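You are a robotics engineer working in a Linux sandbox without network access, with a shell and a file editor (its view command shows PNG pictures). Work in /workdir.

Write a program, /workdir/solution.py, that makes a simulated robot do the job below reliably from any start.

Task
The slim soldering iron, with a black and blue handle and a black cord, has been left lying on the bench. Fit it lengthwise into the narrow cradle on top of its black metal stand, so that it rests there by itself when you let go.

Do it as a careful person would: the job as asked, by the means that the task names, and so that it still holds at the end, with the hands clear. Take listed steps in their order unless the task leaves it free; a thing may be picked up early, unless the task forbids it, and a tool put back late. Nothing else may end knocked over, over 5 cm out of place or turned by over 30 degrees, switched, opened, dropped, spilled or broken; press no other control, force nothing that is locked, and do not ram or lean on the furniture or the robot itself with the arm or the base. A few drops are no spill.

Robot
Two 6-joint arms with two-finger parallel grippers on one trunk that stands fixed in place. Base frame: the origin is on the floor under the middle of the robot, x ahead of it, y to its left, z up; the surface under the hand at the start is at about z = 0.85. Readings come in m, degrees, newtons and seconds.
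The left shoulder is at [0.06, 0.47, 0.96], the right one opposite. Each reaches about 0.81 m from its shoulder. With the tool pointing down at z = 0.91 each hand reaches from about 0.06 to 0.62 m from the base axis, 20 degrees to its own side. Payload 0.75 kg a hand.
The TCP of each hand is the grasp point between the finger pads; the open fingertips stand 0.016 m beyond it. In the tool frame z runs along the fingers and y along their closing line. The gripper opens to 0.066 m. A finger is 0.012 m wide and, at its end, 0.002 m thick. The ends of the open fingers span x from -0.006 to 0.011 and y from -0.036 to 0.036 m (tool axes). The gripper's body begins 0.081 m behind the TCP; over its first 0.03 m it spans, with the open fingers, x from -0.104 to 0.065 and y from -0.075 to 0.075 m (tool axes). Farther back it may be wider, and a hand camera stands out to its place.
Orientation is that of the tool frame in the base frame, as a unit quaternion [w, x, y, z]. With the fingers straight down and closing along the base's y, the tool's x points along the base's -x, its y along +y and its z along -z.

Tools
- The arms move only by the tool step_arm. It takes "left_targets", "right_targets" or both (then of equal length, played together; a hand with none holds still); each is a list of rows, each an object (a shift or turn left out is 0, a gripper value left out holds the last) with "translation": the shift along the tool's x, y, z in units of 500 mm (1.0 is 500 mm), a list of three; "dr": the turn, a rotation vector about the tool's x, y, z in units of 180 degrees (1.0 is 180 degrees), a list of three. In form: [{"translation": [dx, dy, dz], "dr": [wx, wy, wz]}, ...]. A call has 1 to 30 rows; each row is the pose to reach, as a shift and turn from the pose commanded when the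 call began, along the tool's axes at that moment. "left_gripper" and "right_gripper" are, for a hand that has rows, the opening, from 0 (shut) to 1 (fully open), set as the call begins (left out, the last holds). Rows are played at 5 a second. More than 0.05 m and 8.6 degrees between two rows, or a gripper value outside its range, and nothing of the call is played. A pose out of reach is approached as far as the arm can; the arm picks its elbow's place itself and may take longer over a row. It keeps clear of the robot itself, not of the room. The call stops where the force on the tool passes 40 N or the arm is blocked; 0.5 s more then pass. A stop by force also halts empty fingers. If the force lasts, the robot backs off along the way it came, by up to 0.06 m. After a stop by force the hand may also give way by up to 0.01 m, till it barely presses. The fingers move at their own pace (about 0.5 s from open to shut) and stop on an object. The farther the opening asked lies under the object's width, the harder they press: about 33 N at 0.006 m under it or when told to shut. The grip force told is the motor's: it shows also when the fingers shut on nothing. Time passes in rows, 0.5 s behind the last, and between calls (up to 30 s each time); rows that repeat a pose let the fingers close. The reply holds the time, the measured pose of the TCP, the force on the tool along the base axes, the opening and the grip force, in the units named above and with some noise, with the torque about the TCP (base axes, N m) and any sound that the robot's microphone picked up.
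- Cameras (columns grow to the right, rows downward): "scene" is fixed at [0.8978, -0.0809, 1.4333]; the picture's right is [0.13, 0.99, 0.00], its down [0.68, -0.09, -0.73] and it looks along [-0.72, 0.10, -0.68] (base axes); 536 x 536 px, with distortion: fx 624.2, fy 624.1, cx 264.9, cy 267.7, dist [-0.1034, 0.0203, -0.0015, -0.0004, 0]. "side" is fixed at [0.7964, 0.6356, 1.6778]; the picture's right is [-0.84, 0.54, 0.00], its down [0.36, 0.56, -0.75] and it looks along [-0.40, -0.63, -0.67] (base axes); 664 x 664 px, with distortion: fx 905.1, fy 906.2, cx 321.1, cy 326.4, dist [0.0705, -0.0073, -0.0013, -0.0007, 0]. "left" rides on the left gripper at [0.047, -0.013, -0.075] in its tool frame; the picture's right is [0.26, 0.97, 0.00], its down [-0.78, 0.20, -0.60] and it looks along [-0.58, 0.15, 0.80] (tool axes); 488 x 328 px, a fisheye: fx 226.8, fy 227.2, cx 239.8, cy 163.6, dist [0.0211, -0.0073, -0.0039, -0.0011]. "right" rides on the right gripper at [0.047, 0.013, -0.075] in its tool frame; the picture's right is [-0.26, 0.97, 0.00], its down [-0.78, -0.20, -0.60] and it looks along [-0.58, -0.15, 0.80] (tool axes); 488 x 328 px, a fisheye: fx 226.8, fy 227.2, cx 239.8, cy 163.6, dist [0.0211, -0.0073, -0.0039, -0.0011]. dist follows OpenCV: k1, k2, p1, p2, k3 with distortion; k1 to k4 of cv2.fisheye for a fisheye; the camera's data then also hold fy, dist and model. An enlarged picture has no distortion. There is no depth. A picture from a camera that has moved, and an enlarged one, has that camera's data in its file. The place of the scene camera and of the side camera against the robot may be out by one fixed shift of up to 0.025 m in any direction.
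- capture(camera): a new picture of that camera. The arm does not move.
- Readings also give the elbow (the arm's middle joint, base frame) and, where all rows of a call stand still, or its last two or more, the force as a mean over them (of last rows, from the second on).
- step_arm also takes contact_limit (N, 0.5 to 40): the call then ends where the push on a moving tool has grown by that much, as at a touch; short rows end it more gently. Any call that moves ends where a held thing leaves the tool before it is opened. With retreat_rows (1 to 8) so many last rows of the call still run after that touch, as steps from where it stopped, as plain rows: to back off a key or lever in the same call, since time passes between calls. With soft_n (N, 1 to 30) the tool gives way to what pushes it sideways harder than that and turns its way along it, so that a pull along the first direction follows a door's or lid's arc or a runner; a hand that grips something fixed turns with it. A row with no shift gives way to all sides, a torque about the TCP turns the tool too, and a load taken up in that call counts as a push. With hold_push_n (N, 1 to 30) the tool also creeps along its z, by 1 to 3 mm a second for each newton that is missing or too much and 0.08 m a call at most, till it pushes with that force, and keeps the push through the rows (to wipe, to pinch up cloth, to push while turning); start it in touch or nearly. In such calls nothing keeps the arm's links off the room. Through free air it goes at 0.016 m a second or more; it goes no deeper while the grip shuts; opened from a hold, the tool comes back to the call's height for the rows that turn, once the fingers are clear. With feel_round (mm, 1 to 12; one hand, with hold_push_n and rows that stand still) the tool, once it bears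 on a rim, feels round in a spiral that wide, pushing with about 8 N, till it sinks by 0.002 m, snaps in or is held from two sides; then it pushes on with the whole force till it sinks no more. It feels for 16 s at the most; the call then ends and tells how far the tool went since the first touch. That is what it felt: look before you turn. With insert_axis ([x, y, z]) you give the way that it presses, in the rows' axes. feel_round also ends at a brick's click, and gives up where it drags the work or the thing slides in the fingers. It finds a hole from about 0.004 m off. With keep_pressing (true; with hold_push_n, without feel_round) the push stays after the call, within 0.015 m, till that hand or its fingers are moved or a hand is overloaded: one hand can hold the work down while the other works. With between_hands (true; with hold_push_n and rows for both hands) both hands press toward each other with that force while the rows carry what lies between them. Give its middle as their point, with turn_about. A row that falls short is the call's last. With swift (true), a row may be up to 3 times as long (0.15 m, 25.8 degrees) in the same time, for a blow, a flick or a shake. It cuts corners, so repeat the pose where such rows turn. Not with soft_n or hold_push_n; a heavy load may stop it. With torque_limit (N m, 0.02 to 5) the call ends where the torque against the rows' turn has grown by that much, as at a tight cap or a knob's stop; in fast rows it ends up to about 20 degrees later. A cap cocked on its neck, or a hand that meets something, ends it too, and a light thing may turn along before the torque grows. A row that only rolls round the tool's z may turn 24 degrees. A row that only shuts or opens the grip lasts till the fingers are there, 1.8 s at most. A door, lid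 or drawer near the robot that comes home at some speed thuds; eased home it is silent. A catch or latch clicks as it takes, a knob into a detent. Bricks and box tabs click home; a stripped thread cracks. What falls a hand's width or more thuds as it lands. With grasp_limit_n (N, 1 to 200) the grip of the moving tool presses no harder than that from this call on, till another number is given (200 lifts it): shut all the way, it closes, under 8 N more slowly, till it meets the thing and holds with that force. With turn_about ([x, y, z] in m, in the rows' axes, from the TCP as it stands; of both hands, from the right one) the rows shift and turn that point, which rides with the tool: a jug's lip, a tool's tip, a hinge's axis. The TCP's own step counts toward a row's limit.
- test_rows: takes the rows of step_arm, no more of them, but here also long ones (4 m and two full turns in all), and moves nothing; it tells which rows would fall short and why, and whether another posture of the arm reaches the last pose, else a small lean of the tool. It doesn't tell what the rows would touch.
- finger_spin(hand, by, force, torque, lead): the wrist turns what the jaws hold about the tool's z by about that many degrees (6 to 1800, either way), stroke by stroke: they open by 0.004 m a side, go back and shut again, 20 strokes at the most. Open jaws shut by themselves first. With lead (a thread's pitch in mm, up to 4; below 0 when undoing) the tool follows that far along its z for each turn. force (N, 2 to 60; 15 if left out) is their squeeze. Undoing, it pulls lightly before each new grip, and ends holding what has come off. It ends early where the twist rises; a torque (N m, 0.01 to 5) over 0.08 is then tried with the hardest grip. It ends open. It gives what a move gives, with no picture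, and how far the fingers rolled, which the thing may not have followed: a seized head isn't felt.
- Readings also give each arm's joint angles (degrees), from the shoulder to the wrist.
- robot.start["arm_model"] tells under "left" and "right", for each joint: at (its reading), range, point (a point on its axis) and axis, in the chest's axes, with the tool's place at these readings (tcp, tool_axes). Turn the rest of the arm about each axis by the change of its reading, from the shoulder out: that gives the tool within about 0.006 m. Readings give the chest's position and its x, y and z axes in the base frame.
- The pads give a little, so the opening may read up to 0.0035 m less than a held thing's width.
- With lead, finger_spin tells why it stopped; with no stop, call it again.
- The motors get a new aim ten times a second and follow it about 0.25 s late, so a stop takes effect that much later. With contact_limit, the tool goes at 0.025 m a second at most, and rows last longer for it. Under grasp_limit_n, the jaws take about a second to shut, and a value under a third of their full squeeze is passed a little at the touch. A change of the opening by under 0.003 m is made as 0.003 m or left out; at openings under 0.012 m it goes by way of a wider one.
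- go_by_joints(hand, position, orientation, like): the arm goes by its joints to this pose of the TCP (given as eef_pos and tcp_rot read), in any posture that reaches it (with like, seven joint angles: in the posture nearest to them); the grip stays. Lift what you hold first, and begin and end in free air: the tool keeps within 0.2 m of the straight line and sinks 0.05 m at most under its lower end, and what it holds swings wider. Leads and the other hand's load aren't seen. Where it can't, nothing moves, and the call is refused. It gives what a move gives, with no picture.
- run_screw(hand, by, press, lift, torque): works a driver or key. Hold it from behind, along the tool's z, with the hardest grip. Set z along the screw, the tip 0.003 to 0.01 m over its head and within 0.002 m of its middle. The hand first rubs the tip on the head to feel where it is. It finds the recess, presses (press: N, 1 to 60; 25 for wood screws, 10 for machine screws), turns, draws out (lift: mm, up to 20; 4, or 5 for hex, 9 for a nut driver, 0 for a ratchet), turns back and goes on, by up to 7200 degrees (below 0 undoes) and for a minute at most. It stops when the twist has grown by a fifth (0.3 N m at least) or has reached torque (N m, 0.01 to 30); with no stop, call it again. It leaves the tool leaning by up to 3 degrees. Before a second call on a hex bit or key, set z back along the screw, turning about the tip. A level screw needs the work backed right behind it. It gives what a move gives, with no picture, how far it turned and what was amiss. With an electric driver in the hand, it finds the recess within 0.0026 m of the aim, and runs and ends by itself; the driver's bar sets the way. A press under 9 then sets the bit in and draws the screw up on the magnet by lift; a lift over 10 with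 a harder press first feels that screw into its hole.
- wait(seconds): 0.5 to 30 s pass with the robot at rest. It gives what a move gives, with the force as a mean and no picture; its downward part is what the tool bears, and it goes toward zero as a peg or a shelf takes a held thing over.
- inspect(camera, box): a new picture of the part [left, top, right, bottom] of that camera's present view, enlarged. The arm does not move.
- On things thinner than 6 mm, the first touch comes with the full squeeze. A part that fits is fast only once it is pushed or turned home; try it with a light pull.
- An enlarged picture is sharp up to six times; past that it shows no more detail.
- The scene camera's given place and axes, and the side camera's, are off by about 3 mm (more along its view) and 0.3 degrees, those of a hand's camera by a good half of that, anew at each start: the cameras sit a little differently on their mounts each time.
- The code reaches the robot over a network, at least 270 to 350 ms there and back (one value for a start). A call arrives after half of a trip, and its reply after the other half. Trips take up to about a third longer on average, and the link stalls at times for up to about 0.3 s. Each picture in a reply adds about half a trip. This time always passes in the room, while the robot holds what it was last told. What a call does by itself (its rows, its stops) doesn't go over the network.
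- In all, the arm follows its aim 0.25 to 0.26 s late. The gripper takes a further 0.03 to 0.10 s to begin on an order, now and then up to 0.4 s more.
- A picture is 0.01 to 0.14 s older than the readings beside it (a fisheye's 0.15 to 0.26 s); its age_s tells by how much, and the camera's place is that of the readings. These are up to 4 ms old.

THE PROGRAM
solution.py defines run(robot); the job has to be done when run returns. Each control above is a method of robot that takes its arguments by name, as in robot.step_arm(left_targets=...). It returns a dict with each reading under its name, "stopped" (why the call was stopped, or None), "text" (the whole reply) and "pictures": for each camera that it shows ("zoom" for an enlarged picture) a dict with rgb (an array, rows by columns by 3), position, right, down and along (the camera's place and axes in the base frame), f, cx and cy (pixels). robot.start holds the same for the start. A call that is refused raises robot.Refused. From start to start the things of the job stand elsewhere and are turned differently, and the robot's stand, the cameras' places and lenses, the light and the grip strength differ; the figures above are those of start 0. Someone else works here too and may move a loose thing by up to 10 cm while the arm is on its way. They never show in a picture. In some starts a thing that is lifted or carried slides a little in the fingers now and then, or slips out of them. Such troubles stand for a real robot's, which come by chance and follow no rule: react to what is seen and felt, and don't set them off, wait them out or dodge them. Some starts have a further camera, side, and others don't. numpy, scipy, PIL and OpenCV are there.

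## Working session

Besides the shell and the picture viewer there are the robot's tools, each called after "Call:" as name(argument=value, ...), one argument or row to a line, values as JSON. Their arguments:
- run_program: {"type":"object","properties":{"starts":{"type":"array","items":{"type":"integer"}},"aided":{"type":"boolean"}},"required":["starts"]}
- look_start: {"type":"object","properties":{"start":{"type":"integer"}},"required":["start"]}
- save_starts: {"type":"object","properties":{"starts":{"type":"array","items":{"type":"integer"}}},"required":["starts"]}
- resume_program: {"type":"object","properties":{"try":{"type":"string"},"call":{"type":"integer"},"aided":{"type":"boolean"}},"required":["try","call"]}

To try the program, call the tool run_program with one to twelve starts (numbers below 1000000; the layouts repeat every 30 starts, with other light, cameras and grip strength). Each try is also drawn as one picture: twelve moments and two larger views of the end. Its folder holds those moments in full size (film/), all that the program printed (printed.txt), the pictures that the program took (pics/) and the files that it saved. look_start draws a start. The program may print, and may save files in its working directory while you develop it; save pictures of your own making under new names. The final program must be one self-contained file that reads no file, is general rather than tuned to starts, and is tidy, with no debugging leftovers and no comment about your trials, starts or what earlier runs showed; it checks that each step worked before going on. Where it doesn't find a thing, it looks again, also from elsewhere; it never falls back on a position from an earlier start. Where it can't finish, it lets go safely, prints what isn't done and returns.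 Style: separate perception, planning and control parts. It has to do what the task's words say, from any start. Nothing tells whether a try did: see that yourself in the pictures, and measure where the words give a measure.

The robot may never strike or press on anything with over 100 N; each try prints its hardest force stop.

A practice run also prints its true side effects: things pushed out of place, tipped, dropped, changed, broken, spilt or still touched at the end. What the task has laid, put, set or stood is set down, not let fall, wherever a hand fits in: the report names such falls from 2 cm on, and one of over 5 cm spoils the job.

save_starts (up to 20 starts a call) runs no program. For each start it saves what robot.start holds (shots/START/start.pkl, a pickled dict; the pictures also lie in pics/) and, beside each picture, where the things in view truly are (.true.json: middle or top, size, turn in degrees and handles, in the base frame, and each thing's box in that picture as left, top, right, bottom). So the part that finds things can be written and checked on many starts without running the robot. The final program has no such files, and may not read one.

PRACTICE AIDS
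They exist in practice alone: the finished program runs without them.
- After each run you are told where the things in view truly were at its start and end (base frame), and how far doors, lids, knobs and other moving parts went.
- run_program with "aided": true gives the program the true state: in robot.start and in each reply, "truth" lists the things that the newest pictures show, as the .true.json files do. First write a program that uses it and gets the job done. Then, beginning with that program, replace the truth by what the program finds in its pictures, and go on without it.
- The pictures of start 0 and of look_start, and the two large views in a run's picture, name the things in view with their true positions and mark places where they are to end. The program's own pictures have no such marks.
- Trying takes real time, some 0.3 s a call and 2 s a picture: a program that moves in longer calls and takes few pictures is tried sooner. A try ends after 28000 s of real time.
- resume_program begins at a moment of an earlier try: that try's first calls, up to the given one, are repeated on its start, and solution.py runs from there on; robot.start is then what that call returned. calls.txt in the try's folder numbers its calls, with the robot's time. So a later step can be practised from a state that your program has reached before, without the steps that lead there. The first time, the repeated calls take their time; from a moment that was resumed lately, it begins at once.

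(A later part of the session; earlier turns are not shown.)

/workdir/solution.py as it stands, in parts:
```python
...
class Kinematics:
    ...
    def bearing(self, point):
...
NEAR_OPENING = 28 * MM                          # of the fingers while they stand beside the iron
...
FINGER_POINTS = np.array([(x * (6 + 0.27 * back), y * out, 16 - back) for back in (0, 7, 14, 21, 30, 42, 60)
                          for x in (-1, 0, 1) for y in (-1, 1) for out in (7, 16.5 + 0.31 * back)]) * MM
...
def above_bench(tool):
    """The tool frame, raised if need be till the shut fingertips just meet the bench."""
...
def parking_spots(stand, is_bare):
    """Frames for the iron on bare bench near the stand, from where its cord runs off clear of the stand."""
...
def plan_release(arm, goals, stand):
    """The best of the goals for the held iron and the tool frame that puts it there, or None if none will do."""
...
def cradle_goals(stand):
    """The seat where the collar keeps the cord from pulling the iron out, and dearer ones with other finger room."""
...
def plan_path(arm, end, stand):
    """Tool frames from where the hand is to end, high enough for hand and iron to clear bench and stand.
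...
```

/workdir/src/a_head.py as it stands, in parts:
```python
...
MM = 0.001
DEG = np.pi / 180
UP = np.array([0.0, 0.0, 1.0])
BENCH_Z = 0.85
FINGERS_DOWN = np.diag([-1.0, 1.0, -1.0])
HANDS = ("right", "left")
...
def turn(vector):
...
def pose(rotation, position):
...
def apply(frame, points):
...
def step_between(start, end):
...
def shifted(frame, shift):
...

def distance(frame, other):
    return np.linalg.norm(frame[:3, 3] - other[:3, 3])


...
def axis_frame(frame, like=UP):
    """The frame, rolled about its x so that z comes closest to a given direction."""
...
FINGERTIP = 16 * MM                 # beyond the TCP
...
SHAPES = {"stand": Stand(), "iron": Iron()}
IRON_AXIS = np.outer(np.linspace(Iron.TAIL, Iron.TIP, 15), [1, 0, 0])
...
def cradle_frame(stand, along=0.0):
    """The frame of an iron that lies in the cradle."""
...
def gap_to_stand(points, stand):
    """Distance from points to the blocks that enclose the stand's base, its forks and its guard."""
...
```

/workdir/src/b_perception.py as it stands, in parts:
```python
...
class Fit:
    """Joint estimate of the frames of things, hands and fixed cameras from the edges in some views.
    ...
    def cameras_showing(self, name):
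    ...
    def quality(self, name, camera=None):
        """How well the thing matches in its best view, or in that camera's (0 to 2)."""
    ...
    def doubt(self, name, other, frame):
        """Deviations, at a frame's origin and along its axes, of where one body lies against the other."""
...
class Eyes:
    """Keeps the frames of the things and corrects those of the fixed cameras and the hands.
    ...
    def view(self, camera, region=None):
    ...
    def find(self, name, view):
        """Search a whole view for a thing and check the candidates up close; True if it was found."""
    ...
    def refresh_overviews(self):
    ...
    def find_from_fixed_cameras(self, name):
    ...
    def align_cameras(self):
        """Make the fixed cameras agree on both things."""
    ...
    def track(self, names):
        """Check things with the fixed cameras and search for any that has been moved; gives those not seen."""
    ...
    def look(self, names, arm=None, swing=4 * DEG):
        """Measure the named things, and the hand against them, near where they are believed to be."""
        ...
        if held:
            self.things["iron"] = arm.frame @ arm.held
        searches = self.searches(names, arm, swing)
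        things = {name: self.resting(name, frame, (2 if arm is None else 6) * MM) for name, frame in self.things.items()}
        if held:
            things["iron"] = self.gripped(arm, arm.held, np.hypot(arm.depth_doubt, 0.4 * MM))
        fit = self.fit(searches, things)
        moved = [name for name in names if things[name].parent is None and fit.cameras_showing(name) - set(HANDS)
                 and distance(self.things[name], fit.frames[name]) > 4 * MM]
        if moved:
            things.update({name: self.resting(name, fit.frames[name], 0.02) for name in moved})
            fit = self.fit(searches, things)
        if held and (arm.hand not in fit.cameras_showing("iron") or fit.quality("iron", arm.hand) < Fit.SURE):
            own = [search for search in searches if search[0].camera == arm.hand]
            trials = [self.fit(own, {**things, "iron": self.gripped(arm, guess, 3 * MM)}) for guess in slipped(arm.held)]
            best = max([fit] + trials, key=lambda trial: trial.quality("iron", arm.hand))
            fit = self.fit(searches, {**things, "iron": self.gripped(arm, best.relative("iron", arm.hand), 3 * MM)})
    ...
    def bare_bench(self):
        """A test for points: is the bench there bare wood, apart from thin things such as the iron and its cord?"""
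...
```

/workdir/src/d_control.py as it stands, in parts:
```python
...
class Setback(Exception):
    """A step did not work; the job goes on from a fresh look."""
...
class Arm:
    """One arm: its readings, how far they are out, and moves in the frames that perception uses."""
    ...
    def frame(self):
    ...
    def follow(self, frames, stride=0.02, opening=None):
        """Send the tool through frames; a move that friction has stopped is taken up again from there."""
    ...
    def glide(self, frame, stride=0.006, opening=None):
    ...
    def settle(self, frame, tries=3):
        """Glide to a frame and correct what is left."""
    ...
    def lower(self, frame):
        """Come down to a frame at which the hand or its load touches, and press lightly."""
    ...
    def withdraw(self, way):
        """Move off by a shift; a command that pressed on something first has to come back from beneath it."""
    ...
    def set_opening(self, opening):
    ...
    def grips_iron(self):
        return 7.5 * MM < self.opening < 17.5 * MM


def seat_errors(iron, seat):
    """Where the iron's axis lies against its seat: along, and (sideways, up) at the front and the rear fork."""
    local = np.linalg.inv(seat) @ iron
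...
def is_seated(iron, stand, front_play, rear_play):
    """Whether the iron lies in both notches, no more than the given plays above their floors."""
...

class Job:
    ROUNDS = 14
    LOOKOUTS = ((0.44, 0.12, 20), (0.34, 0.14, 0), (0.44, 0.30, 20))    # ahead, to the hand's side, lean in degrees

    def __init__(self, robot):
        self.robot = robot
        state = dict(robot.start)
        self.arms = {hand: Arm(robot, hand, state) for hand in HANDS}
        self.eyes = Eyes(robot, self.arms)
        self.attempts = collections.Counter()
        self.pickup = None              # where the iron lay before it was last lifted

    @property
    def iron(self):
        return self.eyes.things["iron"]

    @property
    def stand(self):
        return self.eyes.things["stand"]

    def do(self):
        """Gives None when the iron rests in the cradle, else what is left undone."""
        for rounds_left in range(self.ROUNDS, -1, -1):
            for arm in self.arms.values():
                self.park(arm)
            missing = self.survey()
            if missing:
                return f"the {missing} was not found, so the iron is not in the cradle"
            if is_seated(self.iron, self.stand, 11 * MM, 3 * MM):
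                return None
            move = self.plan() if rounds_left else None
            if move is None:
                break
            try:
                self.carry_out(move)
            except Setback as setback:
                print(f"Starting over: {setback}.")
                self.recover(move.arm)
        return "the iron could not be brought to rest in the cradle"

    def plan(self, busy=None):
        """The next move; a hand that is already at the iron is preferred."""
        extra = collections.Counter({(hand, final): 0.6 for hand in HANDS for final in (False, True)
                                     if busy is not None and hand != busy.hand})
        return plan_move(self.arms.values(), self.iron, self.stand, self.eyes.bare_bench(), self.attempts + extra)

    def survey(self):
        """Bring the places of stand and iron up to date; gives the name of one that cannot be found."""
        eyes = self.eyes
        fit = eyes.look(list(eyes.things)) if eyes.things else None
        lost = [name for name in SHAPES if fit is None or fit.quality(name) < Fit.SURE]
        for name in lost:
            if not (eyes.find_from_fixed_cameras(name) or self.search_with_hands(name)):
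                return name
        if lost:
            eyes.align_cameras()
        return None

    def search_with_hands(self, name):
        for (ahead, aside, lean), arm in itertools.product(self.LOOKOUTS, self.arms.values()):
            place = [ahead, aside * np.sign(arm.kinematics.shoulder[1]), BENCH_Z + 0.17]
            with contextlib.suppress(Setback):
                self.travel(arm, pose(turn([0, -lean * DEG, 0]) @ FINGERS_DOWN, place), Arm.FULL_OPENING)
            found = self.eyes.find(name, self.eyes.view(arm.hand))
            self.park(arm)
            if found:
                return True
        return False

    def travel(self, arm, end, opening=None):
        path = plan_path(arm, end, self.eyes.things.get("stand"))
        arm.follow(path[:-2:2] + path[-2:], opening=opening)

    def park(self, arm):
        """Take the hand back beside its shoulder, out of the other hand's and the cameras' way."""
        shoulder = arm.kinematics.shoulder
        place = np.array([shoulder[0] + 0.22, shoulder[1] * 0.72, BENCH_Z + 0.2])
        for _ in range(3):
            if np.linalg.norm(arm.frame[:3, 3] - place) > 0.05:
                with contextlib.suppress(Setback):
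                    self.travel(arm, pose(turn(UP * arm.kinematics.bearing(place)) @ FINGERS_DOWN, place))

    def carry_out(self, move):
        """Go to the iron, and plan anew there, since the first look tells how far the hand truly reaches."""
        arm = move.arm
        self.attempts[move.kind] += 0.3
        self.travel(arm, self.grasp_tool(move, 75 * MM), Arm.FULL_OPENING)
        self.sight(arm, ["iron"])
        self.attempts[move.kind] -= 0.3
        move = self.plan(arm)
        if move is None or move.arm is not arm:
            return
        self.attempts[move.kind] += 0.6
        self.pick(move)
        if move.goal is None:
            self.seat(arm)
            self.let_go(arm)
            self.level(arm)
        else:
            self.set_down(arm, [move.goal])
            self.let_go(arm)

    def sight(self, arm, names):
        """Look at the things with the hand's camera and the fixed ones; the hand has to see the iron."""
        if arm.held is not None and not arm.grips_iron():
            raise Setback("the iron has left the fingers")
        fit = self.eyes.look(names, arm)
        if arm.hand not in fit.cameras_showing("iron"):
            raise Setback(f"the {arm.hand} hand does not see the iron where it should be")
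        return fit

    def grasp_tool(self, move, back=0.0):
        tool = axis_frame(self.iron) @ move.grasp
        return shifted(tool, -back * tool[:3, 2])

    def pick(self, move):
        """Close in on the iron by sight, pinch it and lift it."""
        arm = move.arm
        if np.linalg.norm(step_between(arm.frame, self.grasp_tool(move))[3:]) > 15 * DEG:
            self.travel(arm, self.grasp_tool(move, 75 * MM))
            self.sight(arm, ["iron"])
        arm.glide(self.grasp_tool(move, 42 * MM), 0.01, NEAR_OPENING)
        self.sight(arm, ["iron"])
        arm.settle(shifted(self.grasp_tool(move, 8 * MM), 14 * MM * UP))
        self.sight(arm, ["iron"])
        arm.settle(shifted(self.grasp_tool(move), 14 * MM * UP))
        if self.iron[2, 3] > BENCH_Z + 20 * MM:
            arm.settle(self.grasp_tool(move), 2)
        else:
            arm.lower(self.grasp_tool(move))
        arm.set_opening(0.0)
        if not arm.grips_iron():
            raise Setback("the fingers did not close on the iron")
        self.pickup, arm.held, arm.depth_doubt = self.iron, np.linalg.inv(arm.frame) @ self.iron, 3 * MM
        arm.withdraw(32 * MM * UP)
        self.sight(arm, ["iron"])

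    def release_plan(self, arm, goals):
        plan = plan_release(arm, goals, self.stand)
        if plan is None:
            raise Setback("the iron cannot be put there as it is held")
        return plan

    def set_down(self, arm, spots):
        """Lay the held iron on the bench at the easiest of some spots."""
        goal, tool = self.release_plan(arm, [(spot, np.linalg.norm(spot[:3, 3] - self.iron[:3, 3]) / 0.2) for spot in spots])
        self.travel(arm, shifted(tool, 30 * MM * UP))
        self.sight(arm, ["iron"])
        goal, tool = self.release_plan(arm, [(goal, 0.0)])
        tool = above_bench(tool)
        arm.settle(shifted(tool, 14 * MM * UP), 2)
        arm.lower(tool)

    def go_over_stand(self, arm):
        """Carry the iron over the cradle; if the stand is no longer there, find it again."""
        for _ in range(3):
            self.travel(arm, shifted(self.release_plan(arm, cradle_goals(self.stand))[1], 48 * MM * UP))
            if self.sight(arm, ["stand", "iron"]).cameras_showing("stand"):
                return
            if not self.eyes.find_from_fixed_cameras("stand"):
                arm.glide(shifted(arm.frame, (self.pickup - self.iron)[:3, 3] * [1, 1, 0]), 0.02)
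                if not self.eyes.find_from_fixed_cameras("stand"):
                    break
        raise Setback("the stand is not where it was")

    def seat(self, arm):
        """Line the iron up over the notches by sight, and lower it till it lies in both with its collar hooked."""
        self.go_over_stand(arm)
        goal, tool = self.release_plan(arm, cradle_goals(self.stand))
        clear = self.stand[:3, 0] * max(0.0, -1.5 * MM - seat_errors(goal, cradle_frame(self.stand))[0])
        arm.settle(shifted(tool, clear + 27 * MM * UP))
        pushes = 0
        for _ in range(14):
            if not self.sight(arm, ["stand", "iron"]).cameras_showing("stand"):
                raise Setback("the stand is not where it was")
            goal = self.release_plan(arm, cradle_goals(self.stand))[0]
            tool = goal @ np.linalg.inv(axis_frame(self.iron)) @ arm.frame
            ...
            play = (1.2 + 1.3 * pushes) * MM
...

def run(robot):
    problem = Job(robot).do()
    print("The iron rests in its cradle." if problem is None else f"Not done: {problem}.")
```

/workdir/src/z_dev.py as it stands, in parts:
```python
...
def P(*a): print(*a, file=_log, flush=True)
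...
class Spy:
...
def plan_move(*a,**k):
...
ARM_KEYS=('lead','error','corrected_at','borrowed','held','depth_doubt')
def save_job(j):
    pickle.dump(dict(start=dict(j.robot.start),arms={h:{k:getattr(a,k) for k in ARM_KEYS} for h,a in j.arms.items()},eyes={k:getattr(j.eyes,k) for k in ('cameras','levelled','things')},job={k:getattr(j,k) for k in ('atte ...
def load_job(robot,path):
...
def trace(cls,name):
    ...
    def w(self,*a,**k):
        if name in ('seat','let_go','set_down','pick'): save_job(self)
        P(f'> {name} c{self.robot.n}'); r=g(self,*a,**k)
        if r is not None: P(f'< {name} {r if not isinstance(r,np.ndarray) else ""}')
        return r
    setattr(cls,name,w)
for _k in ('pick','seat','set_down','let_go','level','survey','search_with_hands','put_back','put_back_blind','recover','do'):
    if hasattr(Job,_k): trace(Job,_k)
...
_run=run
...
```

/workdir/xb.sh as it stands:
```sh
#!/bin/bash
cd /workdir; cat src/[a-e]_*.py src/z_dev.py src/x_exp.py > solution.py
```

```bash
cd /workdir && sed -i 's/^def distance(frame, other):/def apart(frame, other):/' src/a_head.py && sed -i 's/and distance(self.things\[name\], fit.frames\[name\])/and apart(self.things[name], fit.frames[name])/' src/b_perception.py && python3 - <<'EOF'
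p='src/d_control.py'; s=open(p).read()
s=s[:s.index('class Job:')]+'''class Job:
    ROUNDS = 14
    LOOKOUTS = ((0.44, 0.12, 20), (0.34, 0.14, 0), (0.44, 0.30, 20))    # ahead, to the hand's side, lean in degrees

    def __init__(self, robot):
        state = dict(robot.start)
        self.arms = {hand: Arm(robot, hand, state) for hand in HANDS}
        self.eyes = Eyes(robot, self.arms)
        self.attempts = collections.Counter()
        self.pickup = None              # the tool's frame when it last took the iron up

    @property
    def iron(self):
        return self.eyes.things["iron"]

    @property
    def stand(self):
        return self.eyes.things["stand"]

    def do(self):
        """Gives None when the iron rests in the cradle, else what is left undone."""
        for rounds_left in range(self.ROUNDS, -1, -1):
            for arm in self.arms.values():
                self.park(arm)
            missing = self.survey()
            if missing:
                return f"the {missing} was not found, so the iron has not been seen resting in the cradle"
            if is_seated(self.iron, self.stand, 11 * MM, 3 * MM):
                return None
            move = self.plan() if rounds_left else None
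            if move is None:
                break
            try:
                self.carry_out(move)
            except Setback as setback:
                print(f"Starting over: {setback}.")
                self.attempts[move.kind] += 0.3
                self.recover(move.arm)
        return "the iron could not be brought to rest in the cradle"

    def plan(self, busy=None):
        """The next move; a hand that is already at the iron is preferred."""
        extra = collections.Counter({(hand, final): 0.6 for hand in HANDS for final in (False, True)
                                     if busy is not None and hand != busy.hand})
        return plan_move(self.arms.values(), self.iron, self.stand, self.eyes.bare_bench(), self.attempts + extra)

    def survey(self):
        """Bring the places of stand and iron up to date; gives the name of one that cannot be found."""
        eyes = self.eyes
        fit = eyes.look(list(eyes.things)) if eyes.things else None
        lost = [name for name in SHAPES if fit is None or fit.quality(name) < Fit.SURE]
        for name in lost:
            if not (eyes.find_from_fixed_cameras(name) or self.search_with_hands(name)):
                return name
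        if lost:
            eyes.align_cameras()
        return None

    def search_with_hands(self, name):
        for (ahead, aside, lean), arm in itertools.product(self.LOOKOUTS, self.arms.values()):
            place = [ahead, aside * np.sign(arm.kinematics.shoulder[1]), BENCH_Z + 0.17]
            with contextlib.suppress(Setback):
                self.travel(arm, pose(turn([0, -lean * DEG, 0]) @ FINGERS_DOWN, place), Arm.FULL_OPENING)
            found = self.eyes.find(name, self.eyes.view(arm.hand))
            self.park(arm)
            if found:
                return True
        return False

    def travel(self, arm, end, opening=None):
        path = plan_path(arm, end, self.eyes.things.get("stand"))
        arm.follow(path[:-2:2] + path[-2:], opening=opening)

    def park(self, arm):
        """Take the hand back beside its shoulder, out of the other hand's and the cameras' way."""
        shoulder = arm.kinematics.shoulder
        place = np.array([shoulder[0] + 0.22, shoulder[1] * 0.72, BENCH_Z + 0.2])
        rest = pose(turn(UP * arm.kinematics.bearing(place)) @ FINGERS_DOWN, place)
        for _ in range(3):
            if apart(arm.frame, rest) > 0.05:
                with contextlib.suppress(Setback):
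                    self.travel(arm, rest)

    def carry_out(self, move):
        """Go to the iron and plan anew there: things may have been moved, and a look tells the hand's true reach."""
        arm = move.arm
        self.travel(arm, self.grasp_tool(move, 75 * MM), Arm.FULL_OPENING)
        self.eyes.track(list(SHAPES))
        self.sight(arm, ["iron"])
        move = self.plan(arm)
        if move is None or move.arm is not arm:
            return
        self.attempts[move.kind] += 0.6
        self.pick(move)
        if move.goal is None:
            self.seat(arm)
            self.let_go(arm)
            self.level(arm)
        else:
            self.set_down(arm, [move.goal])
            self.let_go(arm)

    def sight(self, arm, names):
        """Look at the things with the hand's camera and the fixed ones; the hand has to see the iron."""
        if arm.held is not None and not arm.grips_iron():
            raise Setback("the iron has left the fingers")
        fit = self.eyes.look(names, arm)
        if arm.hand not in fit.cameras_showing("iron"):
            raise Setback(f"the {arm.hand} hand does not see the iron where it should be")
        return fit

    def grasp_tool(self, move, back=0.0):
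        tool = axis_frame(self.iron) @ move.grasp
        return shifted(tool, -back * tool[:3, 2])

    def pick(self, move):
        """Close in on the iron by sight, pinch it and lift it."""
        arm = move.arm
        step = step_between(arm.frame, self.grasp_tool(move, 75 * MM))
        if np.linalg.norm(step[:3]) > 40 * MM or np.linalg.norm(step[3:]) > 15 * DEG:
            self.travel(arm, self.grasp_tool(move, 75 * MM))
            self.sight(arm, ["iron"])
        arm.glide(self.grasp_tool(move, 42 * MM), 0.01, NEAR_OPENING)
        self.sight(arm, ["iron"])
        arm.settle(shifted(self.grasp_tool(move, 8 * MM), 14 * MM * UP))
        self.sight(arm, ["iron"])
        arm.settle(shifted(self.grasp_tool(move), 14 * MM * UP))
        if self.iron[2, 3] > BENCH_Z + 20 * MM:
            arm.settle(self.grasp_tool(move), 2)
        else:
            arm.lower(self.grasp_tool(move))
        arm.set_opening(0.0)
        if not arm.grips_iron():
            raise Setback("the fingers did not close on the iron")
        self.pickup, arm.held, arm.depth_doubt = arm.frame, np.linalg.inv(arm.frame) @ self.iron, 3 * MM
        arm.withdraw(32 * MM * UP)
        self.sight(arm, ["iron"])

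    def release_plan(self, arm, goals):
        plan = plan_release(arm, goals, self.stand)
        if plan is None:
            raise Setback("the iron cannot be put there as it is held")
        return plan

    def set_down(self, arm, spots):
        """Lay the held iron on the bench at the easiest of some spots."""
        goal, tool = self.release_plan(arm, [(spot, apart(spot, self.iron) / 0.2) for spot in spots])
        self.travel(arm, shifted(tool, 52 * MM * UP))
        self.eyes.track(["stand"])
        if gap_to_stand(apply(goal, IRON_AXIS), self.stand).min() < 14 * MM:
            raise Setback("the stand has come into the way")
        arm.glide(shifted(tool, 30 * MM * UP))
        self.sight(arm, ["iron"])
        tool = above_bench(self.release_plan(arm, [(goal, 0.0)])[1])
        arm.settle(shifted(tool, 14 * MM * UP), 2)
        arm.lower(tool)

    def sight_seat(self, arm):
        """Look at the held iron and the stand; True if that tells closely where one lies against the other."""
        fit = self.sight(arm, ["stand", "iron"])
        return bool(fit.cameras_showing("stand")) and fit.doubt("iron", "stand", self.iron).max() < 2.5 * MM

    def go_over_stand(self, arm):
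        """Carry the iron over the cradle; if the stand is no longer there, find it again."""
        for _ in range(3):
            self.travel(arm, shifted(self.release_plan(arm, cradle_goals(self.stand))[1], 48 * MM * UP))
            if self.sight_seat(arm):
                return
            arm.corrected_at = None
            if self.eyes.track(["stand"]):
                self.travel(arm, shifted(self.pickup, 60 * MM * UP))
                if self.eyes.track(["stand"]):
                    break
        raise Setback("the stand is not where it was")

    def seat(self, arm):
        """Line the iron up over the notches by sight, and lower it till it lies in both with its collar hooked."""
        self.go_over_stand(arm)
        goal, tool = self.release_plan(arm, cradle_goals(self.stand))
        clear = self.stand[:3, 0] * max(0.0, -1.5 * MM - seat_errors(goal, cradle_frame(self.stand))[0])
        arm.settle(shifted(tool, clear + 27 * MM * UP))
        pushes = 0
        for _ in range(14):
            if not self.sight_seat(arm):
                raise Setback("the stand is not where it was")
            goal = self.release_plan(arm, cradle_goals(self.stand))[0]
            tool = goal @ np.linalg.inv(axis_frame(self.iron)) @ arm.frame
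            along, forks = seat_errors(self.iron, goal)
            height, aside = forks[:, 1].mean(), np.abs(forks[:, 0]).max()
            play = (1.2 + 1.3 * pushes) * MM
            if is_seated(self.iron, self.stand, play, play) and (along < 1 * MM or pushes == 3):
                return
            if height > 13 * MM:
                lined_up = (aside < 1.5 * MM and abs(along - np.linalg.norm(clear)) < 2.2 * MM
                            and np.ptp(forks[:, 1]) < 2 * MM)
                arm.glide(shifted(tool, clear + (7 if lined_up else 25) * MM * UP), 0.004)
            elif pushes < 3 and aside < 3 * MM and abs(along) < 7 * MM:
                arm.glide(shifted(tool, -0.7 * MM * self.stand[:3, 0] - 1.5 * MM * UP), 0.003)
                pushes += 1
            else:
                arm.withdraw((27 * MM - height) * UP)
                pushes = 0
        raise Setback("the iron does not go into the notches")

    def level(self, arm):
        """If the cord has tipped the iron nose up, press it down and lift off so slowly that it does not swing."""
        def is_tipped():
            fit = self.eyes.look(["stand", "iron"], arm, 12 * DEG)
            return (arm.hand in fit.cameras_showing("stand") and fit.cameras_showing("iron")
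                    and is_seated(self.iron, self.stand, 15 * MM, 4 * MM)
                    and not is_seated(self.iron, self.stand, 4 * MM, 4 * MM))

        def fingertips_at(height):
            spot = cradle_frame(self.stand, 4 * MM)[:3, 3] + height * UP
            return pose(arm.frame[:3, :3], spot - FINGERTIP * arm.frame[:3, 2])

        if is_tipped():
            arm.glide(fingertips_at(30 * MM), opening=4 * MM)
            if is_tipped():
                arm.settle(fingertips_at(22 * MM))
                arm.glide(fingertips_at(5.5 * MM), 0.002)
                arm.glide(fingertips_at(20 * MM), 0.0006)
            arm.withdraw(-45 * MM * arm.frame[:3, 2])
            self.eyes.look(["stand", "iron"], arm, 12 * DEG)

    def let_go(self, arm):
        """Open the fingers a little and draw them out along their own length."""
        if arm.carries_iron():
            self.eyes.things["iron"] = arm.frame @ arm.held
        arm.held = None
        arm.set_opening(NEAR_OPENING)
        arm.withdraw(-30 * MM * arm.frame[:3, 2])
        arm.glide(shifted(arm.frame, -0.04 * arm.frame[:3, 2]), 0.012)

    def recover(self, arm):
        """After a setback: lay the iron down if it is still held, and free the hand."""
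        for lay_down in (self.put_aside, self.put_back, self.put_back, self.put_straight_down):
            with contextlib.suppress(Setback):
                if arm.carries_iron():
                    lay_down(arm)
                break
        for _ in range(2):
            with contextlib.suppress(Setback):
                return self.let_go(arm)

    def put_aside(self, arm):
        if gap_to_stand(apply(arm.frame @ arm.held, IRON_AXIS), self.stand).min() < 20 * MM:
            arm.withdraw(30 * MM * UP)
        self.eyes.refresh_overviews()
        self.set_down(arm, list(parking_spots(self.stand, self.eyes.bare_bench())))

    def put_back(self, arm):
        """Return the iron to where it was taken from, by the readings alone."""
        self.travel(arm, shifted(self.pickup, 30 * MM * UP))
        arm.lower(self.pickup)

    def put_straight_down(self, arm):
        points = apply(arm.frame, np.vstack([FINGER_POINTS, apply(arm.held, IRON_AXIS)]))
        drop = 0.0
        while points[:, 2].min() - drop > BENCH_Z and gap_to_stand(points - drop * UP, self.stand).min() > 0:
            drop += 2 * MM
        arm.lower(shifted(arm.frame, -drop * UP))


def run(robot):
    job = Job(robot)
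    try:
        problem = job.do()
    except Exception as fault:
        problem = f"the iron has not been seen resting in the cradle, for a fault ended the job ({fault!r})"
        for arm in job.arms.values():
            if arm.carries_iron():
                job.recover(arm)
            job.park(arm)
    print("The iron rests in its cradle." if problem is None else f"Not done: {problem}.")
'''
s=s.replace('''        return 7.5 * MM < self.opening < 17.5 * MM
''','''        return 7.5 * MM < self.opening < 17.5 * MM

    def carries_iron(self):
        return self.held is not None and self.grips_iron()
''')
open(p,'w').write(s)

p='src/z_dev.py'; s=open(p).read()
s=s.replace("'put_back','put_back_blind',","'put_back','put_aside','put_straight_down','go_over_stand',")
s=s.replace("def save_job(j):\n    pickle.dump(dict(start=dict(j.robot.start)","Job.robot=property(lambda j:j.eyes.robot)\ndef save_job(j):\n    pickle.dump(dict(start=dict(j.robot.start)")
s=s.replace('''        P(f'> {name} c{self.robot.n}'); r=g(self,*a,**k)
''','''        P(f'> {name} c{self.robot.n}')
        try: r=g(self,*a,**k)
        except Setback: raise
        except Exception: P(traceback.format_exc()); raise
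''')
s=s.replace('''def run(robot):
    try: _run(Spy(robot))''','''NO_SIDE=False
def run(robot):
    if NO_SIDE: robot.start['pictures'].pop('side',None)
    try: _run(Spy(robot))''')
open(p,'w').write(s)
EOF
cat > build.sh <<'EOF'
#!/bin/bash
cd /workdir
if [ "$1" = final ]; then cat src/[a-e]_*.py > solution.py; else cat src/[a-e]_*.py src/z_dev.py > solution.py; fi
if [ "$1" = noside ]; then echo "NO_SIDE=True" >> solution.py; fi
python3 -m py_compile solution.py
EOF
./build.sh noside; python3 -m pyflakes solution.py 2>&1 | head
```

```text
python3.13: No module named pyflakes
```

Call:
run_program(
  starts=[63,85,60,62,64,65,66,67,70,71],
  aided=true,
)

```text
start 63: the program ran to its end; ended at 182 s after 93 calls; force stops 0; side effects: none; picture: runs/031_start63/film.png
truly, at the start (base frame, m): soldering iron middle [0.515, 0.051, 0.858], turned 142.0 degrees; iron cradle top [0.48, -0.136, 0.886], turned -90.0 degrees; iron stand middle [0.48, -0.167, 0.876], turned -90.0 degrees; new carbon filter middle [0.39, -0.438, 0.856], turned 0.0 degrees; meter lead middle [0.61, 0.914, 0.854]; meter probe middle [0.681, 0.863, 0.855], turned 0.0 degrees; probe cable middle [0.638, -0.278, 0.852]; pulled capacitor middle [0.628, 0.423, 0.855], turned -127.0 degrees; scrap tin middle [0.35, 0.3, 0.87], turned -90.0 degrees; pulled capacitor middle [0.61, 0.399, 0.855], turned -56.0 degrees
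truly, at the end (base frame, m): soldering iron middle [0.481, -0.147, 0.894], turned -94.0 degrees; iron cradle top [0.482, -0.135, 0.886], turned -91.0 degrees; scrap tin middle [0.35, 0.3, 0.87], turned -90.0 degrees; new carbon filter middle [0.39, -0.438, 0.856], turned 0.0 degrees; iron stand middle [0.481, -0.165, 0.876], turned -91.0 degrees; pulled capacitor middle [0.596, 0.368, 0.855], turned 105.0 degrees; board power switch middle [0.616, 0.333, 0.873], slid to 0.0 (shut 0.0, open 0.005); pulled capacitor middle [0.61, 0.399, 0.855], turned -56.0 degrees; pulled capacitor middle [0.621, 0.373, 0.855], turned 129.0 degrees; pulled capacitor middle [0.628, 0.423, 0.855], turned -127.0 degrees; pliers middle [0.631, -0.473, 0.858], turned 0.0 degrees; probe cable middle [0.638, -0.278, 0.852]; reset button middle [0.615, 0.183, 0.867], slid to -0.0 (shut 0.0, open 0.002); pulled capacitor middle [0.65, 0.375, 0.855], turned -154.0 degrees; pulled capacitor middle [0.648, 0.398, 0.855], turned -178.0 degrees; flux brush middle [0.648, -0.41, 0.86], turned 0.0 degrees
truly, parts that move: board power switch slides from 0 (shut) to 5 (open) mm: 0 at the start, 0 to 0 on the way, 0 at the end; reset button slides from 0 (shut) to 2 (open) mm: -0 at the start, -0 to -0 on the way, -0 at the end
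The iron rests in its cradle.

start 85: the program ran to its end; ended at 139 s after 77 calls; force stops 0; side effects: none; picture: runs/031_start85/film.png
truly, at the start (base frame, m): soldering iron middle [0.489, 0.078, 0.859], turned -81.0 degrees; iron cradle top [0.48, -0.086, 0.886], turned -90.0 degrees; iron stand middle [0.48, -0.117, 0.876], turned -90.0 degrees; scrap tin middle [0.35, 0.35, 0.87], turned -90.0 degrees; new carbon filter middle [0.39, -0.388, 0.856], turned 0.0 degrees; reset button middle [0.615, 0.233, 0.867], slid to -0.0 (shut 0.0, open 0.002); probe cable middle [0.639, -0.228, 0.852]; iron cord middle [0.705, 0.186, 0.873]; board power switch middle [0.616, 0.383, 0.873], slid to 0.0 (shut 0.0, open 0.005); oscilloscope probe middle [0.726, -0.16, 0.855], turned 0.0 degrees; pulled capacitor middle [0.596, 0.418, 0.855], turned 105.0 degrees; flux brush middle [0.648, -0.36, 0.86], turned 0.0 degrees
truly, at the end (base frame, m): soldering iron middle [0.482, -0.097, 0.894], turned -88.0 degrees; iron cradle top [0.481, -0.084, 0.886], turned -90.0 degrees; scrap tin middle [0.35, 0.35, 0.87], turned -90.0 degrees; new carbon filter middle [0.39, -0.388, 0.856], turned 0.0 degrees; iron stand middle [0.481, -0.115, 0.876], turned -90.0 degrees; pulled capacitor middle [0.596, 0.418, 0.855], turned 105.0 degrees; board power switch middle [0.616, 0.383, 0.873], slid to 0.0 (shut 0.0, open 0.005); pulled capacitor middle [0.61, 0.449, 0.855], turned -56.0 degrees; reset button middle [0.615, 0.233, 0.867], slid to -0.0 (shut 0.0, open 0.002); pliers middle [0.631, -0.423, 0.858], turned 0.0 degrees; probe cable middle [0.639, -0.228, 0.852]
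truly, parts that move: reset button slides from 0 (shut) to 2 (open) mm: -0 at the start, -0 to -0 on the way, -0 at the end; board power switch slides from 0 (shut) to 5 (open) mm: 0 at the start, 0 to 0 on the way, 0 at the end
The iron rests in its cradle.

start 60: the program ran to its end; ended at 164 s after 89 calls; force stops 0; side effects: none; picture: runs/031_start60/film.png
truly, at the start (base frame, m): soldering iron middle [0.511, 0.036, 0.859], turned -34.0 degrees; iron cradle top [0.48, -0.086, 0.886], turned -90.0 degrees; iron stand middle [0.48, -0.117, 0.876], turned -90.0 degrees; new carbon filter middle [0.39, -0.388, 0.856], turned 0.0 degrees; scrap tin middle [0.35, 0.35, 0.87], turned -90.0 degrees; probe cable middle [0.638, -0.228, 0.852]; reset button middle [0.615, 0.233, 0.867], slid to -0.0 (shut 0.0, open 0.002); oscilloscope probe middle [0.726, -0.16, 0.855], turned 0.0 degrees; flux brush middle [0.648, -0.36, 0.86], turned 0.0 degrees; pliers middle [0.631, -0.423, 0.858], turned 0.0 degrees
truly, at the end (base frame, m): soldering iron middle [0.481, -0.097, 0.894], turned -87.0 degrees; iron cradle top [0.481, -0.085, 0.886], turned -90.0 degrees; scrap tin middle [0.35, 0.35, 0.87], turned -90.0 degrees; new carbon filter middle [0.39, -0.388, 0.856], turned 0.0 degrees; iron stand middle [0.481, -0.115, 0.876], turned -90.0 degrees; pulled capacitor middle [0.596, 0.418, 0.855], turned 105.0 degrees; reset button middle [0.615, 0.233, 0.867], slid to -0.0 (shut 0.0, open 0.002); probe cable middle [0.638, -0.228, 0.852]; flux brush middle [0.648, -0.36, 0.86], turned 0.0 degrees
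truly, parts that move: reset button slides from 0 (shut) to 2 (open) mm: -0 at the start, -0 to -0 on the way, -0 at the end
The iron rests in its cradle.

start 62: the program ran to its end; ended at 84 s after 50 calls; force stops 0; side effects: none; picture: runs/031_start62/film.png
truly, at the start (base frame, m): soldering iron middle [0.558, -0.062, 0.859], turned -102.0 degrees; iron cradle top [0.48, -0.086, 0.886], turned -90.0 degrees; new carbon filter middle [0.39, -0.388, 0.856], turned 0.0 degrees; iron stand middle [0.48, -0.117, 0.876], turned -90.0 degrees; probe cable middle [0.639, -0.228, 0.852]; scrap tin middle [0.35, 0.35, 0.87], turned -90.0 degrees; flux brush middle [0.648, -0.36, 0.86], turned 0.0 degrees; pliers middle [0.631, -0.423, 0.858], turned 0.0 degrees; reset button middle [0.615, 0.233, 0.867], slid to -0.0 (shut 0.0, open 0.002); oscilloscope probe middle [0.726, -0.16, 0.855], turned 0.0 degrees; cross screwdriver middle [0.64, -0.475, 0.865], turned 0.0 degrees; probe plug middle [0.763, -0.29, 0.857], turned -90.0 degrees; cotton swab middle [0.724, -0.416, 0.852], turned -71.0 degrees; cotton swab middle [0.738, -0.42, 0.852], turned -78.0 degrees; iron cord middle [0.723, 0.131, 0.868]; solder wick spool middle [0.8, -0.255, 0.854], turned -90.0 degrees
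truly, at the end (base frame, m): soldering iron middle [0.481, -0.098, 0.896], turned -95.0 degrees; iron cradle top [0.482, -0.085, 0.886], turned -92.0 degrees; scrap tin middle [0.35, 0.35, 0.87], turned -90.0 degrees; new carbon filter middle [0.39, -0.388, 0.856], turned 0.0 degrees; iron stand middle [0.481, -0.116, 0.876], turned -92.0 degrees; pliers middle [0.631, -0.423, 0.858], turned 0.0 degrees; reset button middle [0.615, 0.233, 0.867], slid to -0.0 (shut 0.0, open 0.002); cross screwdriver middle [0.64, -0.475, 0.865], turned 0.0 degrees; probe cable middle [0.639, -0.228, 0.852]; flux brush middle [0.648, -0.36, 0.86], turned 0.0 degrees
truly, parts that move: reset button slides from 0 (shut) to 2 (open) mm: -0 at the start, -0 to -0 on the way, -0 at the end
The iron rests in its cradle.

start 64: the program ran to its end; ended at 164 s after 88 calls; force stops 0; side effects: none; picture: runs/031_start64/film.png
truly, at the start (base frame, m): soldering iron middle [0.534, 0.023, 0.859], turned -174.0 degrees; iron cradle top [0.48, -0.086, 0.886], turned -90.0 degrees; scrap tin middle [0.35, 0.35, 0.87], turned -90.0 degrees; iron stand middle [0.48, -0.117, 0.876], turned -90.0 degrees; new carbon filter middle [0.39, -0.388, 0.856], turned 0.0 degrees; probe cable middle [0.638, -0.228, 0.852]; iron cord middle [0.743, 0.129, 0.869]
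truly, at the end (base frame, m): soldering iron middle [0.483, -0.097, 0.894], turned -97.0 degrees; iron cradle top [0.484, -0.085, 0.886], turned -94.0 degrees; scrap tin middle [0.35, 0.35, 0.87], turned -90.0 degrees; new carbon filter middle [0.39, -0.388, 0.856], turned 0.0 degrees; iron stand middle [0.482, -0.115, 0.876], turned -94.0 degrees; pliers middle [0.631, -0.423, 0.858], turned 0.0 degrees; probe cable middle [0.638, -0.228, 0.852]; flux brush middle [0.648, -0.36, 0.86], turned 0.0 degrees
truly, parts that move: board power switch slides from 0 (shut) to 5 (open) mm: 0 at the start, 0 to 0 on the way, 0 at the end; reset button slides from 0 (shut) to 2 (open) mm: -0 at the start, -0 to -0 on the way, -0 at the end
The iron rests in its cradle.

start 65: the program ran to its end; ended at 160 s after 84 calls; force stops 0; side effects: none; picture: runs/031_start65/film.png
truly, at the start (base frame, m): soldering iron middle [0.553, 0.09, 0.859], turned -122.0 degrees; iron cradle top [0.48, -0.086, 0.886], turned -90.0 degrees; scrap tin middle [0.35, 0.35, 0.87], turned -90.0 degrees; iron stand middle [0.48, -0.117, 0.876], turned -90.0 degrees; reset button middle [0.615, 0.233, 0.867], slid to -0.0 (shut 0.0, open 0.002); new carbon filter middle [0.39, -0.388, 0.856], turned 0.0 degrees; board power switch middle [0.616, 0.383, 0.873], slid to 0.0 (shut 0.0, open 0.005); iron cord middle [0.721, 0.196, 0.874]
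truly, at the end (base frame, m): soldering iron middle [0.483, -0.096, 0.896], turned -98.0 degrees; iron cradle top [0.485, -0.084, 0.886], turned -95.0 degrees; scrap tin middle [0.35, 0.35, 0.87], turned -90.0 degrees; new carbon filter middle [0.39, -0.388, 0.856], turned 0.0 degrees; iron stand middle [0.482, -0.114, 0.876], turned -95.0 degrees; board power switch middle [0.616, 0.383, 0.873], slid to 0.0 (shut 0.0, open 0.005); reset button middle [0.615, 0.233, 0.867], slid to -0.0 (shut 0.0, open 0.002); pulled capacitor middle [0.61, 0.449, 0.855], turned -56.0 degrees; probe cable middle [0.639, -0.228, 0.852]; flux brush middle [0.648, -0.36, 0.86], turned 0.0 degrees; pulled capacitor middle [0.648, 0.448, 0.855], turned -178.0 degrees
truly, parts that move: reset button slides from 0 (shut) to 2 (open) mm: -0 at the start, -0 to -0 on the way, -0 at the end; board power switch slides from 0 (shut) to 5 (open) mm: 0 at the start, 0 to 0 on the way, 0 at the end
The iron rests in its cradle.

start 66: the program ran to its end; ended at 320 s after 174 calls; force stops 0; side effects: none; picture: runs/031_start66/film.png
truly, at the start (base frame, m): soldering iron middle [0.553, 0.086, 0.859], turned 136.0 degrees; iron cradle top [0.48, -0.086, 0.886], turned -90.0 degrees; iron stand middle [0.48, -0.117, 0.876], turned -90.0 degrees; new carbon filter middle [0.39, -0.388, 0.856], turned 0.0 degrees; probe cable middle [0.639, -0.228, 0.852]; scrap tin middle [0.35, 0.35, 0.87], turned -90.0 degrees; meter lead middle [0.61, 0.964, 0.854]; pulled capacitor middle [0.61, 0.449, 0.855], turned -56.0 degrees; pulled capacitor middle [0.628, 0.473, 0.855], turned -127.0 degrees; meter probe middle [0.681, 0.913, 0.855], turned 0.0 degrees
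truly, at the end (base frame, m): soldering iron middle [0.483, -0.094, 0.894], turned -102.0 degrees; iron cradle top [0.485, -0.083, 0.886], turned -100.0 degrees; scrap tin middle [0.35, 0.35, 0.87], turned -90.0 degrees; new carbon filter middle [0.39, -0.388, 0.856], turned 0.0 degrees; iron stand middle [0.48, -0.113, 0.876], turned -100.0 degrees; pulled capacitor middle [0.596, 0.418, 0.855], turned 105.0 degrees; board power switch middle [0.616, 0.383, 0.873], slid to 0.0 (shut 0.0, open 0.005); reset button middle [0.615, 0.233, 0.867], slid to -0.0 (shut 0.0, open 0.002); pliers middle [0.631, -0.423, 0.858], turned 0.0 degrees; pulled capacitor middle [0.61, 0.449, 0.855], turned -56.0 degrees; pulled capacitor middle [0.621, 0.423, 0.855], turned 129.0 degrees; cross screwdriver middle [0.64, -0.475, 0.865], turned 0.0 degrees; probe cable middle [0.639, -0.228, 0.852]; pulled capacitor middle [0.628, 0.473, 0.855], turned -127.0 degrees; flux brush middle [0.648, -0.36, 0.86], turned 0.0 degrees; pulled capacitor middle [0.65, 0.425, 0.855], turned -154.0 degrees
truly, parts that move: board power switch slides from 0 (shut) to 5 (open) mm: 0 at the start, 0 to 0 on the way, 0 at the end; reset button slides from 0 (shut) to 2 (open) mm: -0 at the start, -0 to -0 on the way, -0 at the end
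The iron rests in its cradle.

start 67: the program ran to its end; ended at 131 s after 67 calls; force stops 0; side effects: none; picture: runs/031_start67/film.png
truly, at the start (base frame, m): soldering iron middle [0.449, 0.029, 0.859], turned -135.0 degrees; iron cradle top [0.48, -0.136, 0.886], turned -90.0 degrees; iron stand middle [0.48, -0.167, 0.876], turned -90.0 degrees; new carbon filter middle [0.39, -0.438, 0.856], turned 0.0 degrees; scrap tin middle [0.35, 0.3, 0.87], turned -90.0 degrees; probe cable middle [0.639, -0.278, 0.852]; oscilloscope probe middle [0.726, -0.21, 0.855], turned 0.0 degrees; flux brush middle [0.648, -0.41, 0.86], turned 0.0 degrees; reset button middle [0.615, 0.183, 0.867], slid to -0.0 (shut 0.0, open 0.002); pliers middle [0.631, -0.473, 0.858], turned 0.0 degrees; cross screwdriver middle [0.64, -0.525, 0.865], turned 0.0 degrees; probe plug middle [0.763, -0.34, 0.857], turned -90.0 degrees
truly, at the end (base frame, m): soldering iron middle [0.486, -0.143, 0.894], turned -101.0 degrees; iron cradle top [0.489, -0.131, 0.886], turned -98.0 degrees; scrap tin middle [0.35, 0.3, 0.87], turned -90.0 degrees; new carbon filter middle [0.39, -0.438, 0.856], turned 0.0 degrees; iron stand middle [0.484, -0.161, 0.876], turned -98.0 degrees; pulled capacitor middle [0.596, 0.368, 0.855], turned 105.0 degrees; board power switch middle [0.616, 0.333, 0.873], slid to 0.0 (shut 0.0, open 0.005); pulled capacitor middle [0.61, 0.399, 0.855], turned -56.0 degrees; pulled capacitor middle [0.621, 0.373, 0.855], turned 129.0 degrees; reset button middle [0.615, 0.183, 0.867], slid to -0.0 (shut 0.0, open 0.002); pliers middle [0.631, -0.473, 0.858], turned 0.0 degrees; probe cable middle [0.639, -0.278, 0.852]; pulled capacitor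 middle [0.65, 0.375, 0.855], turned -154.0 degrees; pulled capacitor middle [0.648, 0.398, 0.855], turned -178.0 degrees; cross screwdriver middle [0.64, -0.525, 0.865], turned 0.0 degrees; flux brush middle [0.648, -0.41, 0.86], turned 0.0 degrees
truly, parts that move: reset button slides from 0 (shut) to 2 (open) mm: -0 at the start, -0 to -0 on the way, -0 at the end; board power switch slides from 0 (shut) to 5 (open) mm: 0 at the start, 0 to 0 on the way, 0 at the end
The iron rests in its cradle.

start 70: the program ran to its end; ended at 87 s after 47 calls; force stops 0; side effects: none; picture: runs/031_start70/film.png
truly, at the start (base frame, m): soldering iron middle [0.447, 0.029, 0.859], turned -170.0 degrees; iron cradle top [0.48, -0.136, 0.886], turned -90.0 degrees; iron stand middle [0.48, -0.167, 0.876], turned -90.0 degrees; scrap tin middle [0.35, 0.3, 0.87], turned -90.0 degrees; new carbon filter middle [0.39, -0.438, 0.856], turned 0.0 degrees; probe cable middle [0.638, -0.278, 0.852]
truly, at the end (base frame, m): soldering iron middle [0.484, -0.146, 0.895], turned -98.0 degrees; iron cradle top [0.485, -0.134, 0.886], turned -95.0 degrees; scrap tin middle [0.35, 0.3, 0.87], turned -90.0 degrees; new carbon filter middle [0.39, -0.438, 0.856], turned 0.0 degrees; iron stand middle [0.482, -0.164, 0.876], turned -95.0 degrees; probe cable middle [0.638, -0.278, 0.852]; pliers middle [0.631, -0.473, 0.858], turned 0.0 degrees; flux brush middle [0.648, -0.41, 0.86], turned 0.0 degrees; cross screwdriver middle [0.64, -0.525, 0.865], turned 0.0 degrees
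truly, parts that move: board power switch slides from 0 (shut) to 5 (open) mm: 0 at the start, 0 to 0 on the way, 0 at the end
The iron rests in its cradle.

start 71: the program ran to its end; ended at 244 s after 126 calls; force stops 0; side effects: none; picture: runs/031_start71/film.png
truly, at the start (base frame, m): soldering iron middle [0.606, 0.078, 0.859], turned 172.0 degrees; iron cradle top [0.53, -0.136, 0.886], turned -90.0 degrees; iron stand middle [0.53, -0.167, 0.876], turned -90.0 degrees; new carbon filter middle [0.44, -0.438, 0.856], turned 0.0 degrees; meter lead middle [0.66, 0.914, 0.854]
truly, at the end (base frame, m): soldering iron middle [0.535, -0.143, 0.894], turned -103.0 degrees; iron cradle top [0.537, -0.132, 0.886], turned -100.0 degrees; scrap tin middle [0.4, 0.3, 0.87], turned -90.0 degrees; new carbon filter middle [0.44, -0.438, 0.856], turned 0.0 degrees; iron stand middle [0.532, -0.162, 0.876], turned -100.0 degrees; pulled capacitor middle [0.646, 0.368, 0.855], turned 105.0 degrees; board power switch middle [0.666, 0.333, 0.873], slid to 0.0 (shut 0.0, open 0.005)
truly, parts that move: board power switch slides from 0 (shut) to 5 (open) mm: 0 at the start, 0 to 0 on the way, 0 at the end; reset button slides from 0 (shut) to 2 (open) mm: -0 at the start, -0 to -0 on the way, -0 at the end
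The iron rests in its cradle.
```

```bash
cd /workdir && python3 summ.py 031 | grep -v "^   P\|held" ; grep -ho "sd\[[^]]*\]" runs/031*/log.txt | tr -d 'sd[]' | python3 -c "
import sys,numpy as np
A=np.array([[float(x) for x in l.split()] for l in sys.stdin]); m=A.max(1); print(np.percentile(m,[10,50,75,90,95,99,100]))"; grep -h -B2 "seat.*sd\[[0-9. ]*[2-9]\.[0-9][0-9. ]*\]" runs/031*/log.txt | cut -c1-180 | head -30
```

```text
== 031_start60 The iron rests in its cradle. calls 89
    rel seat -3.2 y[0.5 0.2] z[2.1 2.2]  TRUE -3.7 y[ 0.2 -0.6] z0.7 st-90
    end al -3.1 y[ 1.1 -0.9] z[2.5 1.5] st -90 TRUE z 0.7
== 031_start62 The iron rests in its cradle. calls 50
    rel seat -4.0 y[-0.4 -0.4] z[0.7 0.8]  TRUE -3.5 y[-1. -1.] z0.7 st-90
    end al -3.5 y[-0.9  0.6] z[ 3.1 -0.2] st -92 TRUE z 2.7
== 031_start63 The iron rests in its cradle. calls 93
    rel seat -5.2 y[0.5 0.7] z[0.4 0.8]  TRUE -4.3 y[0. 0.] z0.7 st-90
    end al -4.4 y[-0.7  1.1] z[0.8 0.7] st -91 TRUE z 0.7
== 031_start64 The iron rests in its cradle. calls 88
    rel seat -3.6 y[0.  0.2] z[1.5 1.6]  TRUE -2.7 y[0. 0.] z0.7 st-90
    end al -3.7 y[-1.3  0.7] z[0.3 0.3] st -94 TRUE z 0.7
== 031_start65 The iron rests in its cradle. calls 84
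    rel seat -4.6 y[0.8 0.7] z[0.2 0.6]  TRUE -4.8 y[0. 0.] z0.7 st-90
    end al -3.6 y[-0.7  1. ] z[3.2 0.6] st -95 TRUE z 2.7
== 031_start66 The iron rests in its cradle. calls 174
    rel seat -3.2 y[-0.2  0.3] z[0.2 0.3]  TRUE -3.5 y[0. 0.] z0.7 st-90
    rel seat -3.6 y[1.2 1.4] z[1.5 1.5]  TRUE -3.7 y[1.1 1.1] z0.7 st-100
    end al -4.4 y[-0.3  0.9] z[1.4 0.7] st -100 TRUE z 0.7
== 031_start67 The iron rests in its cradle. calls 67
    rel seat -3.4 y[0.4 0.9] z[2.7 2.5]  TRUE -3.8 y[1. 1.] z0.7 st-90
    end al -2.1 y[0.4 1.8] z[2.7 1.9] st -98 TRUE z 0.7
== 031_start70 The iron rests in its cradle. calls 47
    rel seat -5.3 y[0.1 0.8] z[1.4 0.5]  TRUE -5.8 y[0.8 1.6] z1.7 st-90
    end al -3.6 y[-1.1  0.9] z[2.4 0.7] st -95 TRUE z 1.7
== 031_start71 The iron rests in its cradle. calls 126
    rel seat -3.7 y[0.  0.8] z[2.4 1.9]  TRUE -4.6 y[-0.2  0.6] z1.7 st-90
    rel seat -4.4 y[1.1 1.7] z[ 0.2 -0.6]  TRUE -3.7 y[1.1 1.1] z0.7 st-100
    end al -3.2 y[-0.8  1. ] z[1.1 0.3] st -100 TRUE z 0.7
== 031_start85 The iron rests in its cradle. calls 77
    rel seat -3.6 y[0.6 0.8] z[1.2 1.4]  TRUE -4.9 y[1. 1.] z0.7 st-90
    end al -2.9 y[ 1.2 -0.8] z[2.5 1. ] st -90 TRUE z 0.7
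[ 0.4    1.15   1.6    2.4    2.805  4.134 10.1  ]
 fit13 c30 t60 sc.st=0.88/0.82
     iron [509.   52.5 891.5] y-34.1 t-0.4
     seat -135.1 y[252.3 187.3] z[-3.6 -3.1] sd[2.8 2.8 1.5] stand [488.7 -82.6 850. ] y-90.0 t0.0 TRUE -110.8 y[-112.7  -94.9] z20.7 st-90
--
 fit15 c40 t82 sc.st=0.89/0.78 sc.irx0.00/0.00
     iron [427.1  27.6 858. ] y-112.6 t-0.0
     seat -110.2 y[-116.6  -98.2] z[-35.5 -35.4] sd[2.2 2.2 1.5] stand [488.5 -82.6 850. ] y-90.0 t0.0 TRUE -112.6 y[-43.7 -46.8] z-35.3 st-90
--
 fit10 c28 t57 sc.st=0.80/0.53
     iron [508.6  39.9 887.7] y140.1 t1.4
     seat inf y[inf inf] z[inf inf] sd[2.7 2.9 1.6] stand [ 463.1 -136.7  850. ] y-89.9 t-0.0 TRUE inf y[inf inf] z16.7 st-90
--
 fit12 c38 t80 sc.st=0.91/0.60 sc.irx0.00/0.00
     iron [403.3 -26.7 859.1] y157.4 t-0.0
     seat inf y[inf inf] z[inf inf] sd[2.2 2.4 1.5] stand [ 463.1 -136.7  850. ] y-89.8 t0.0 TRUE inf y[inf inf] z-34.3 st-90
--
 fit11 c29 t57 sc.st=0.79/0.61
     iron [548.3   9.6 888.5] y-174.6 t1.5
     seat inf y[inf inf] z[inf inf] sd[2.7 2.7 1.5] stand [ 477.4 -102.1  850. ] y-89.7 t0.0 TRUE inf y[inf inf] z15.7 st-90
--
 fit13 c40 t81 sc.st=0.79/0.64 sc.irx0.00/0.00
     iron [417.7 -26.2 858.6] y-157.7 t-0.1
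     seat inf y[inf inf] z[inf inf] sd[2.3 2.2 1.5] stand [ 477.5 -102.2  850. ] y-89.8 t0.0 TRUE inf y[inf inf] z-35.3 st-90
--
 fit24 c31 t62 sc.st=0.89/0.69
     iron [555.7 111.  891.7] y-121.4 t1.0
     seat -186.4 y[-38.4 -11.5] z[2.4 1.6] sd[2.8 2.9 1.6] stand [466.7 -75.5 850. ] y-90.0 t0.0 TRUE -75.0 y[-162.1 -116.5] z16.7 st-90
--
 fit37 c42 t88 sc.st=0.87/0.68 sc.irx0.00/0.00
     iron [406.8   0.9 856.2] y-135.2 t0.1
```

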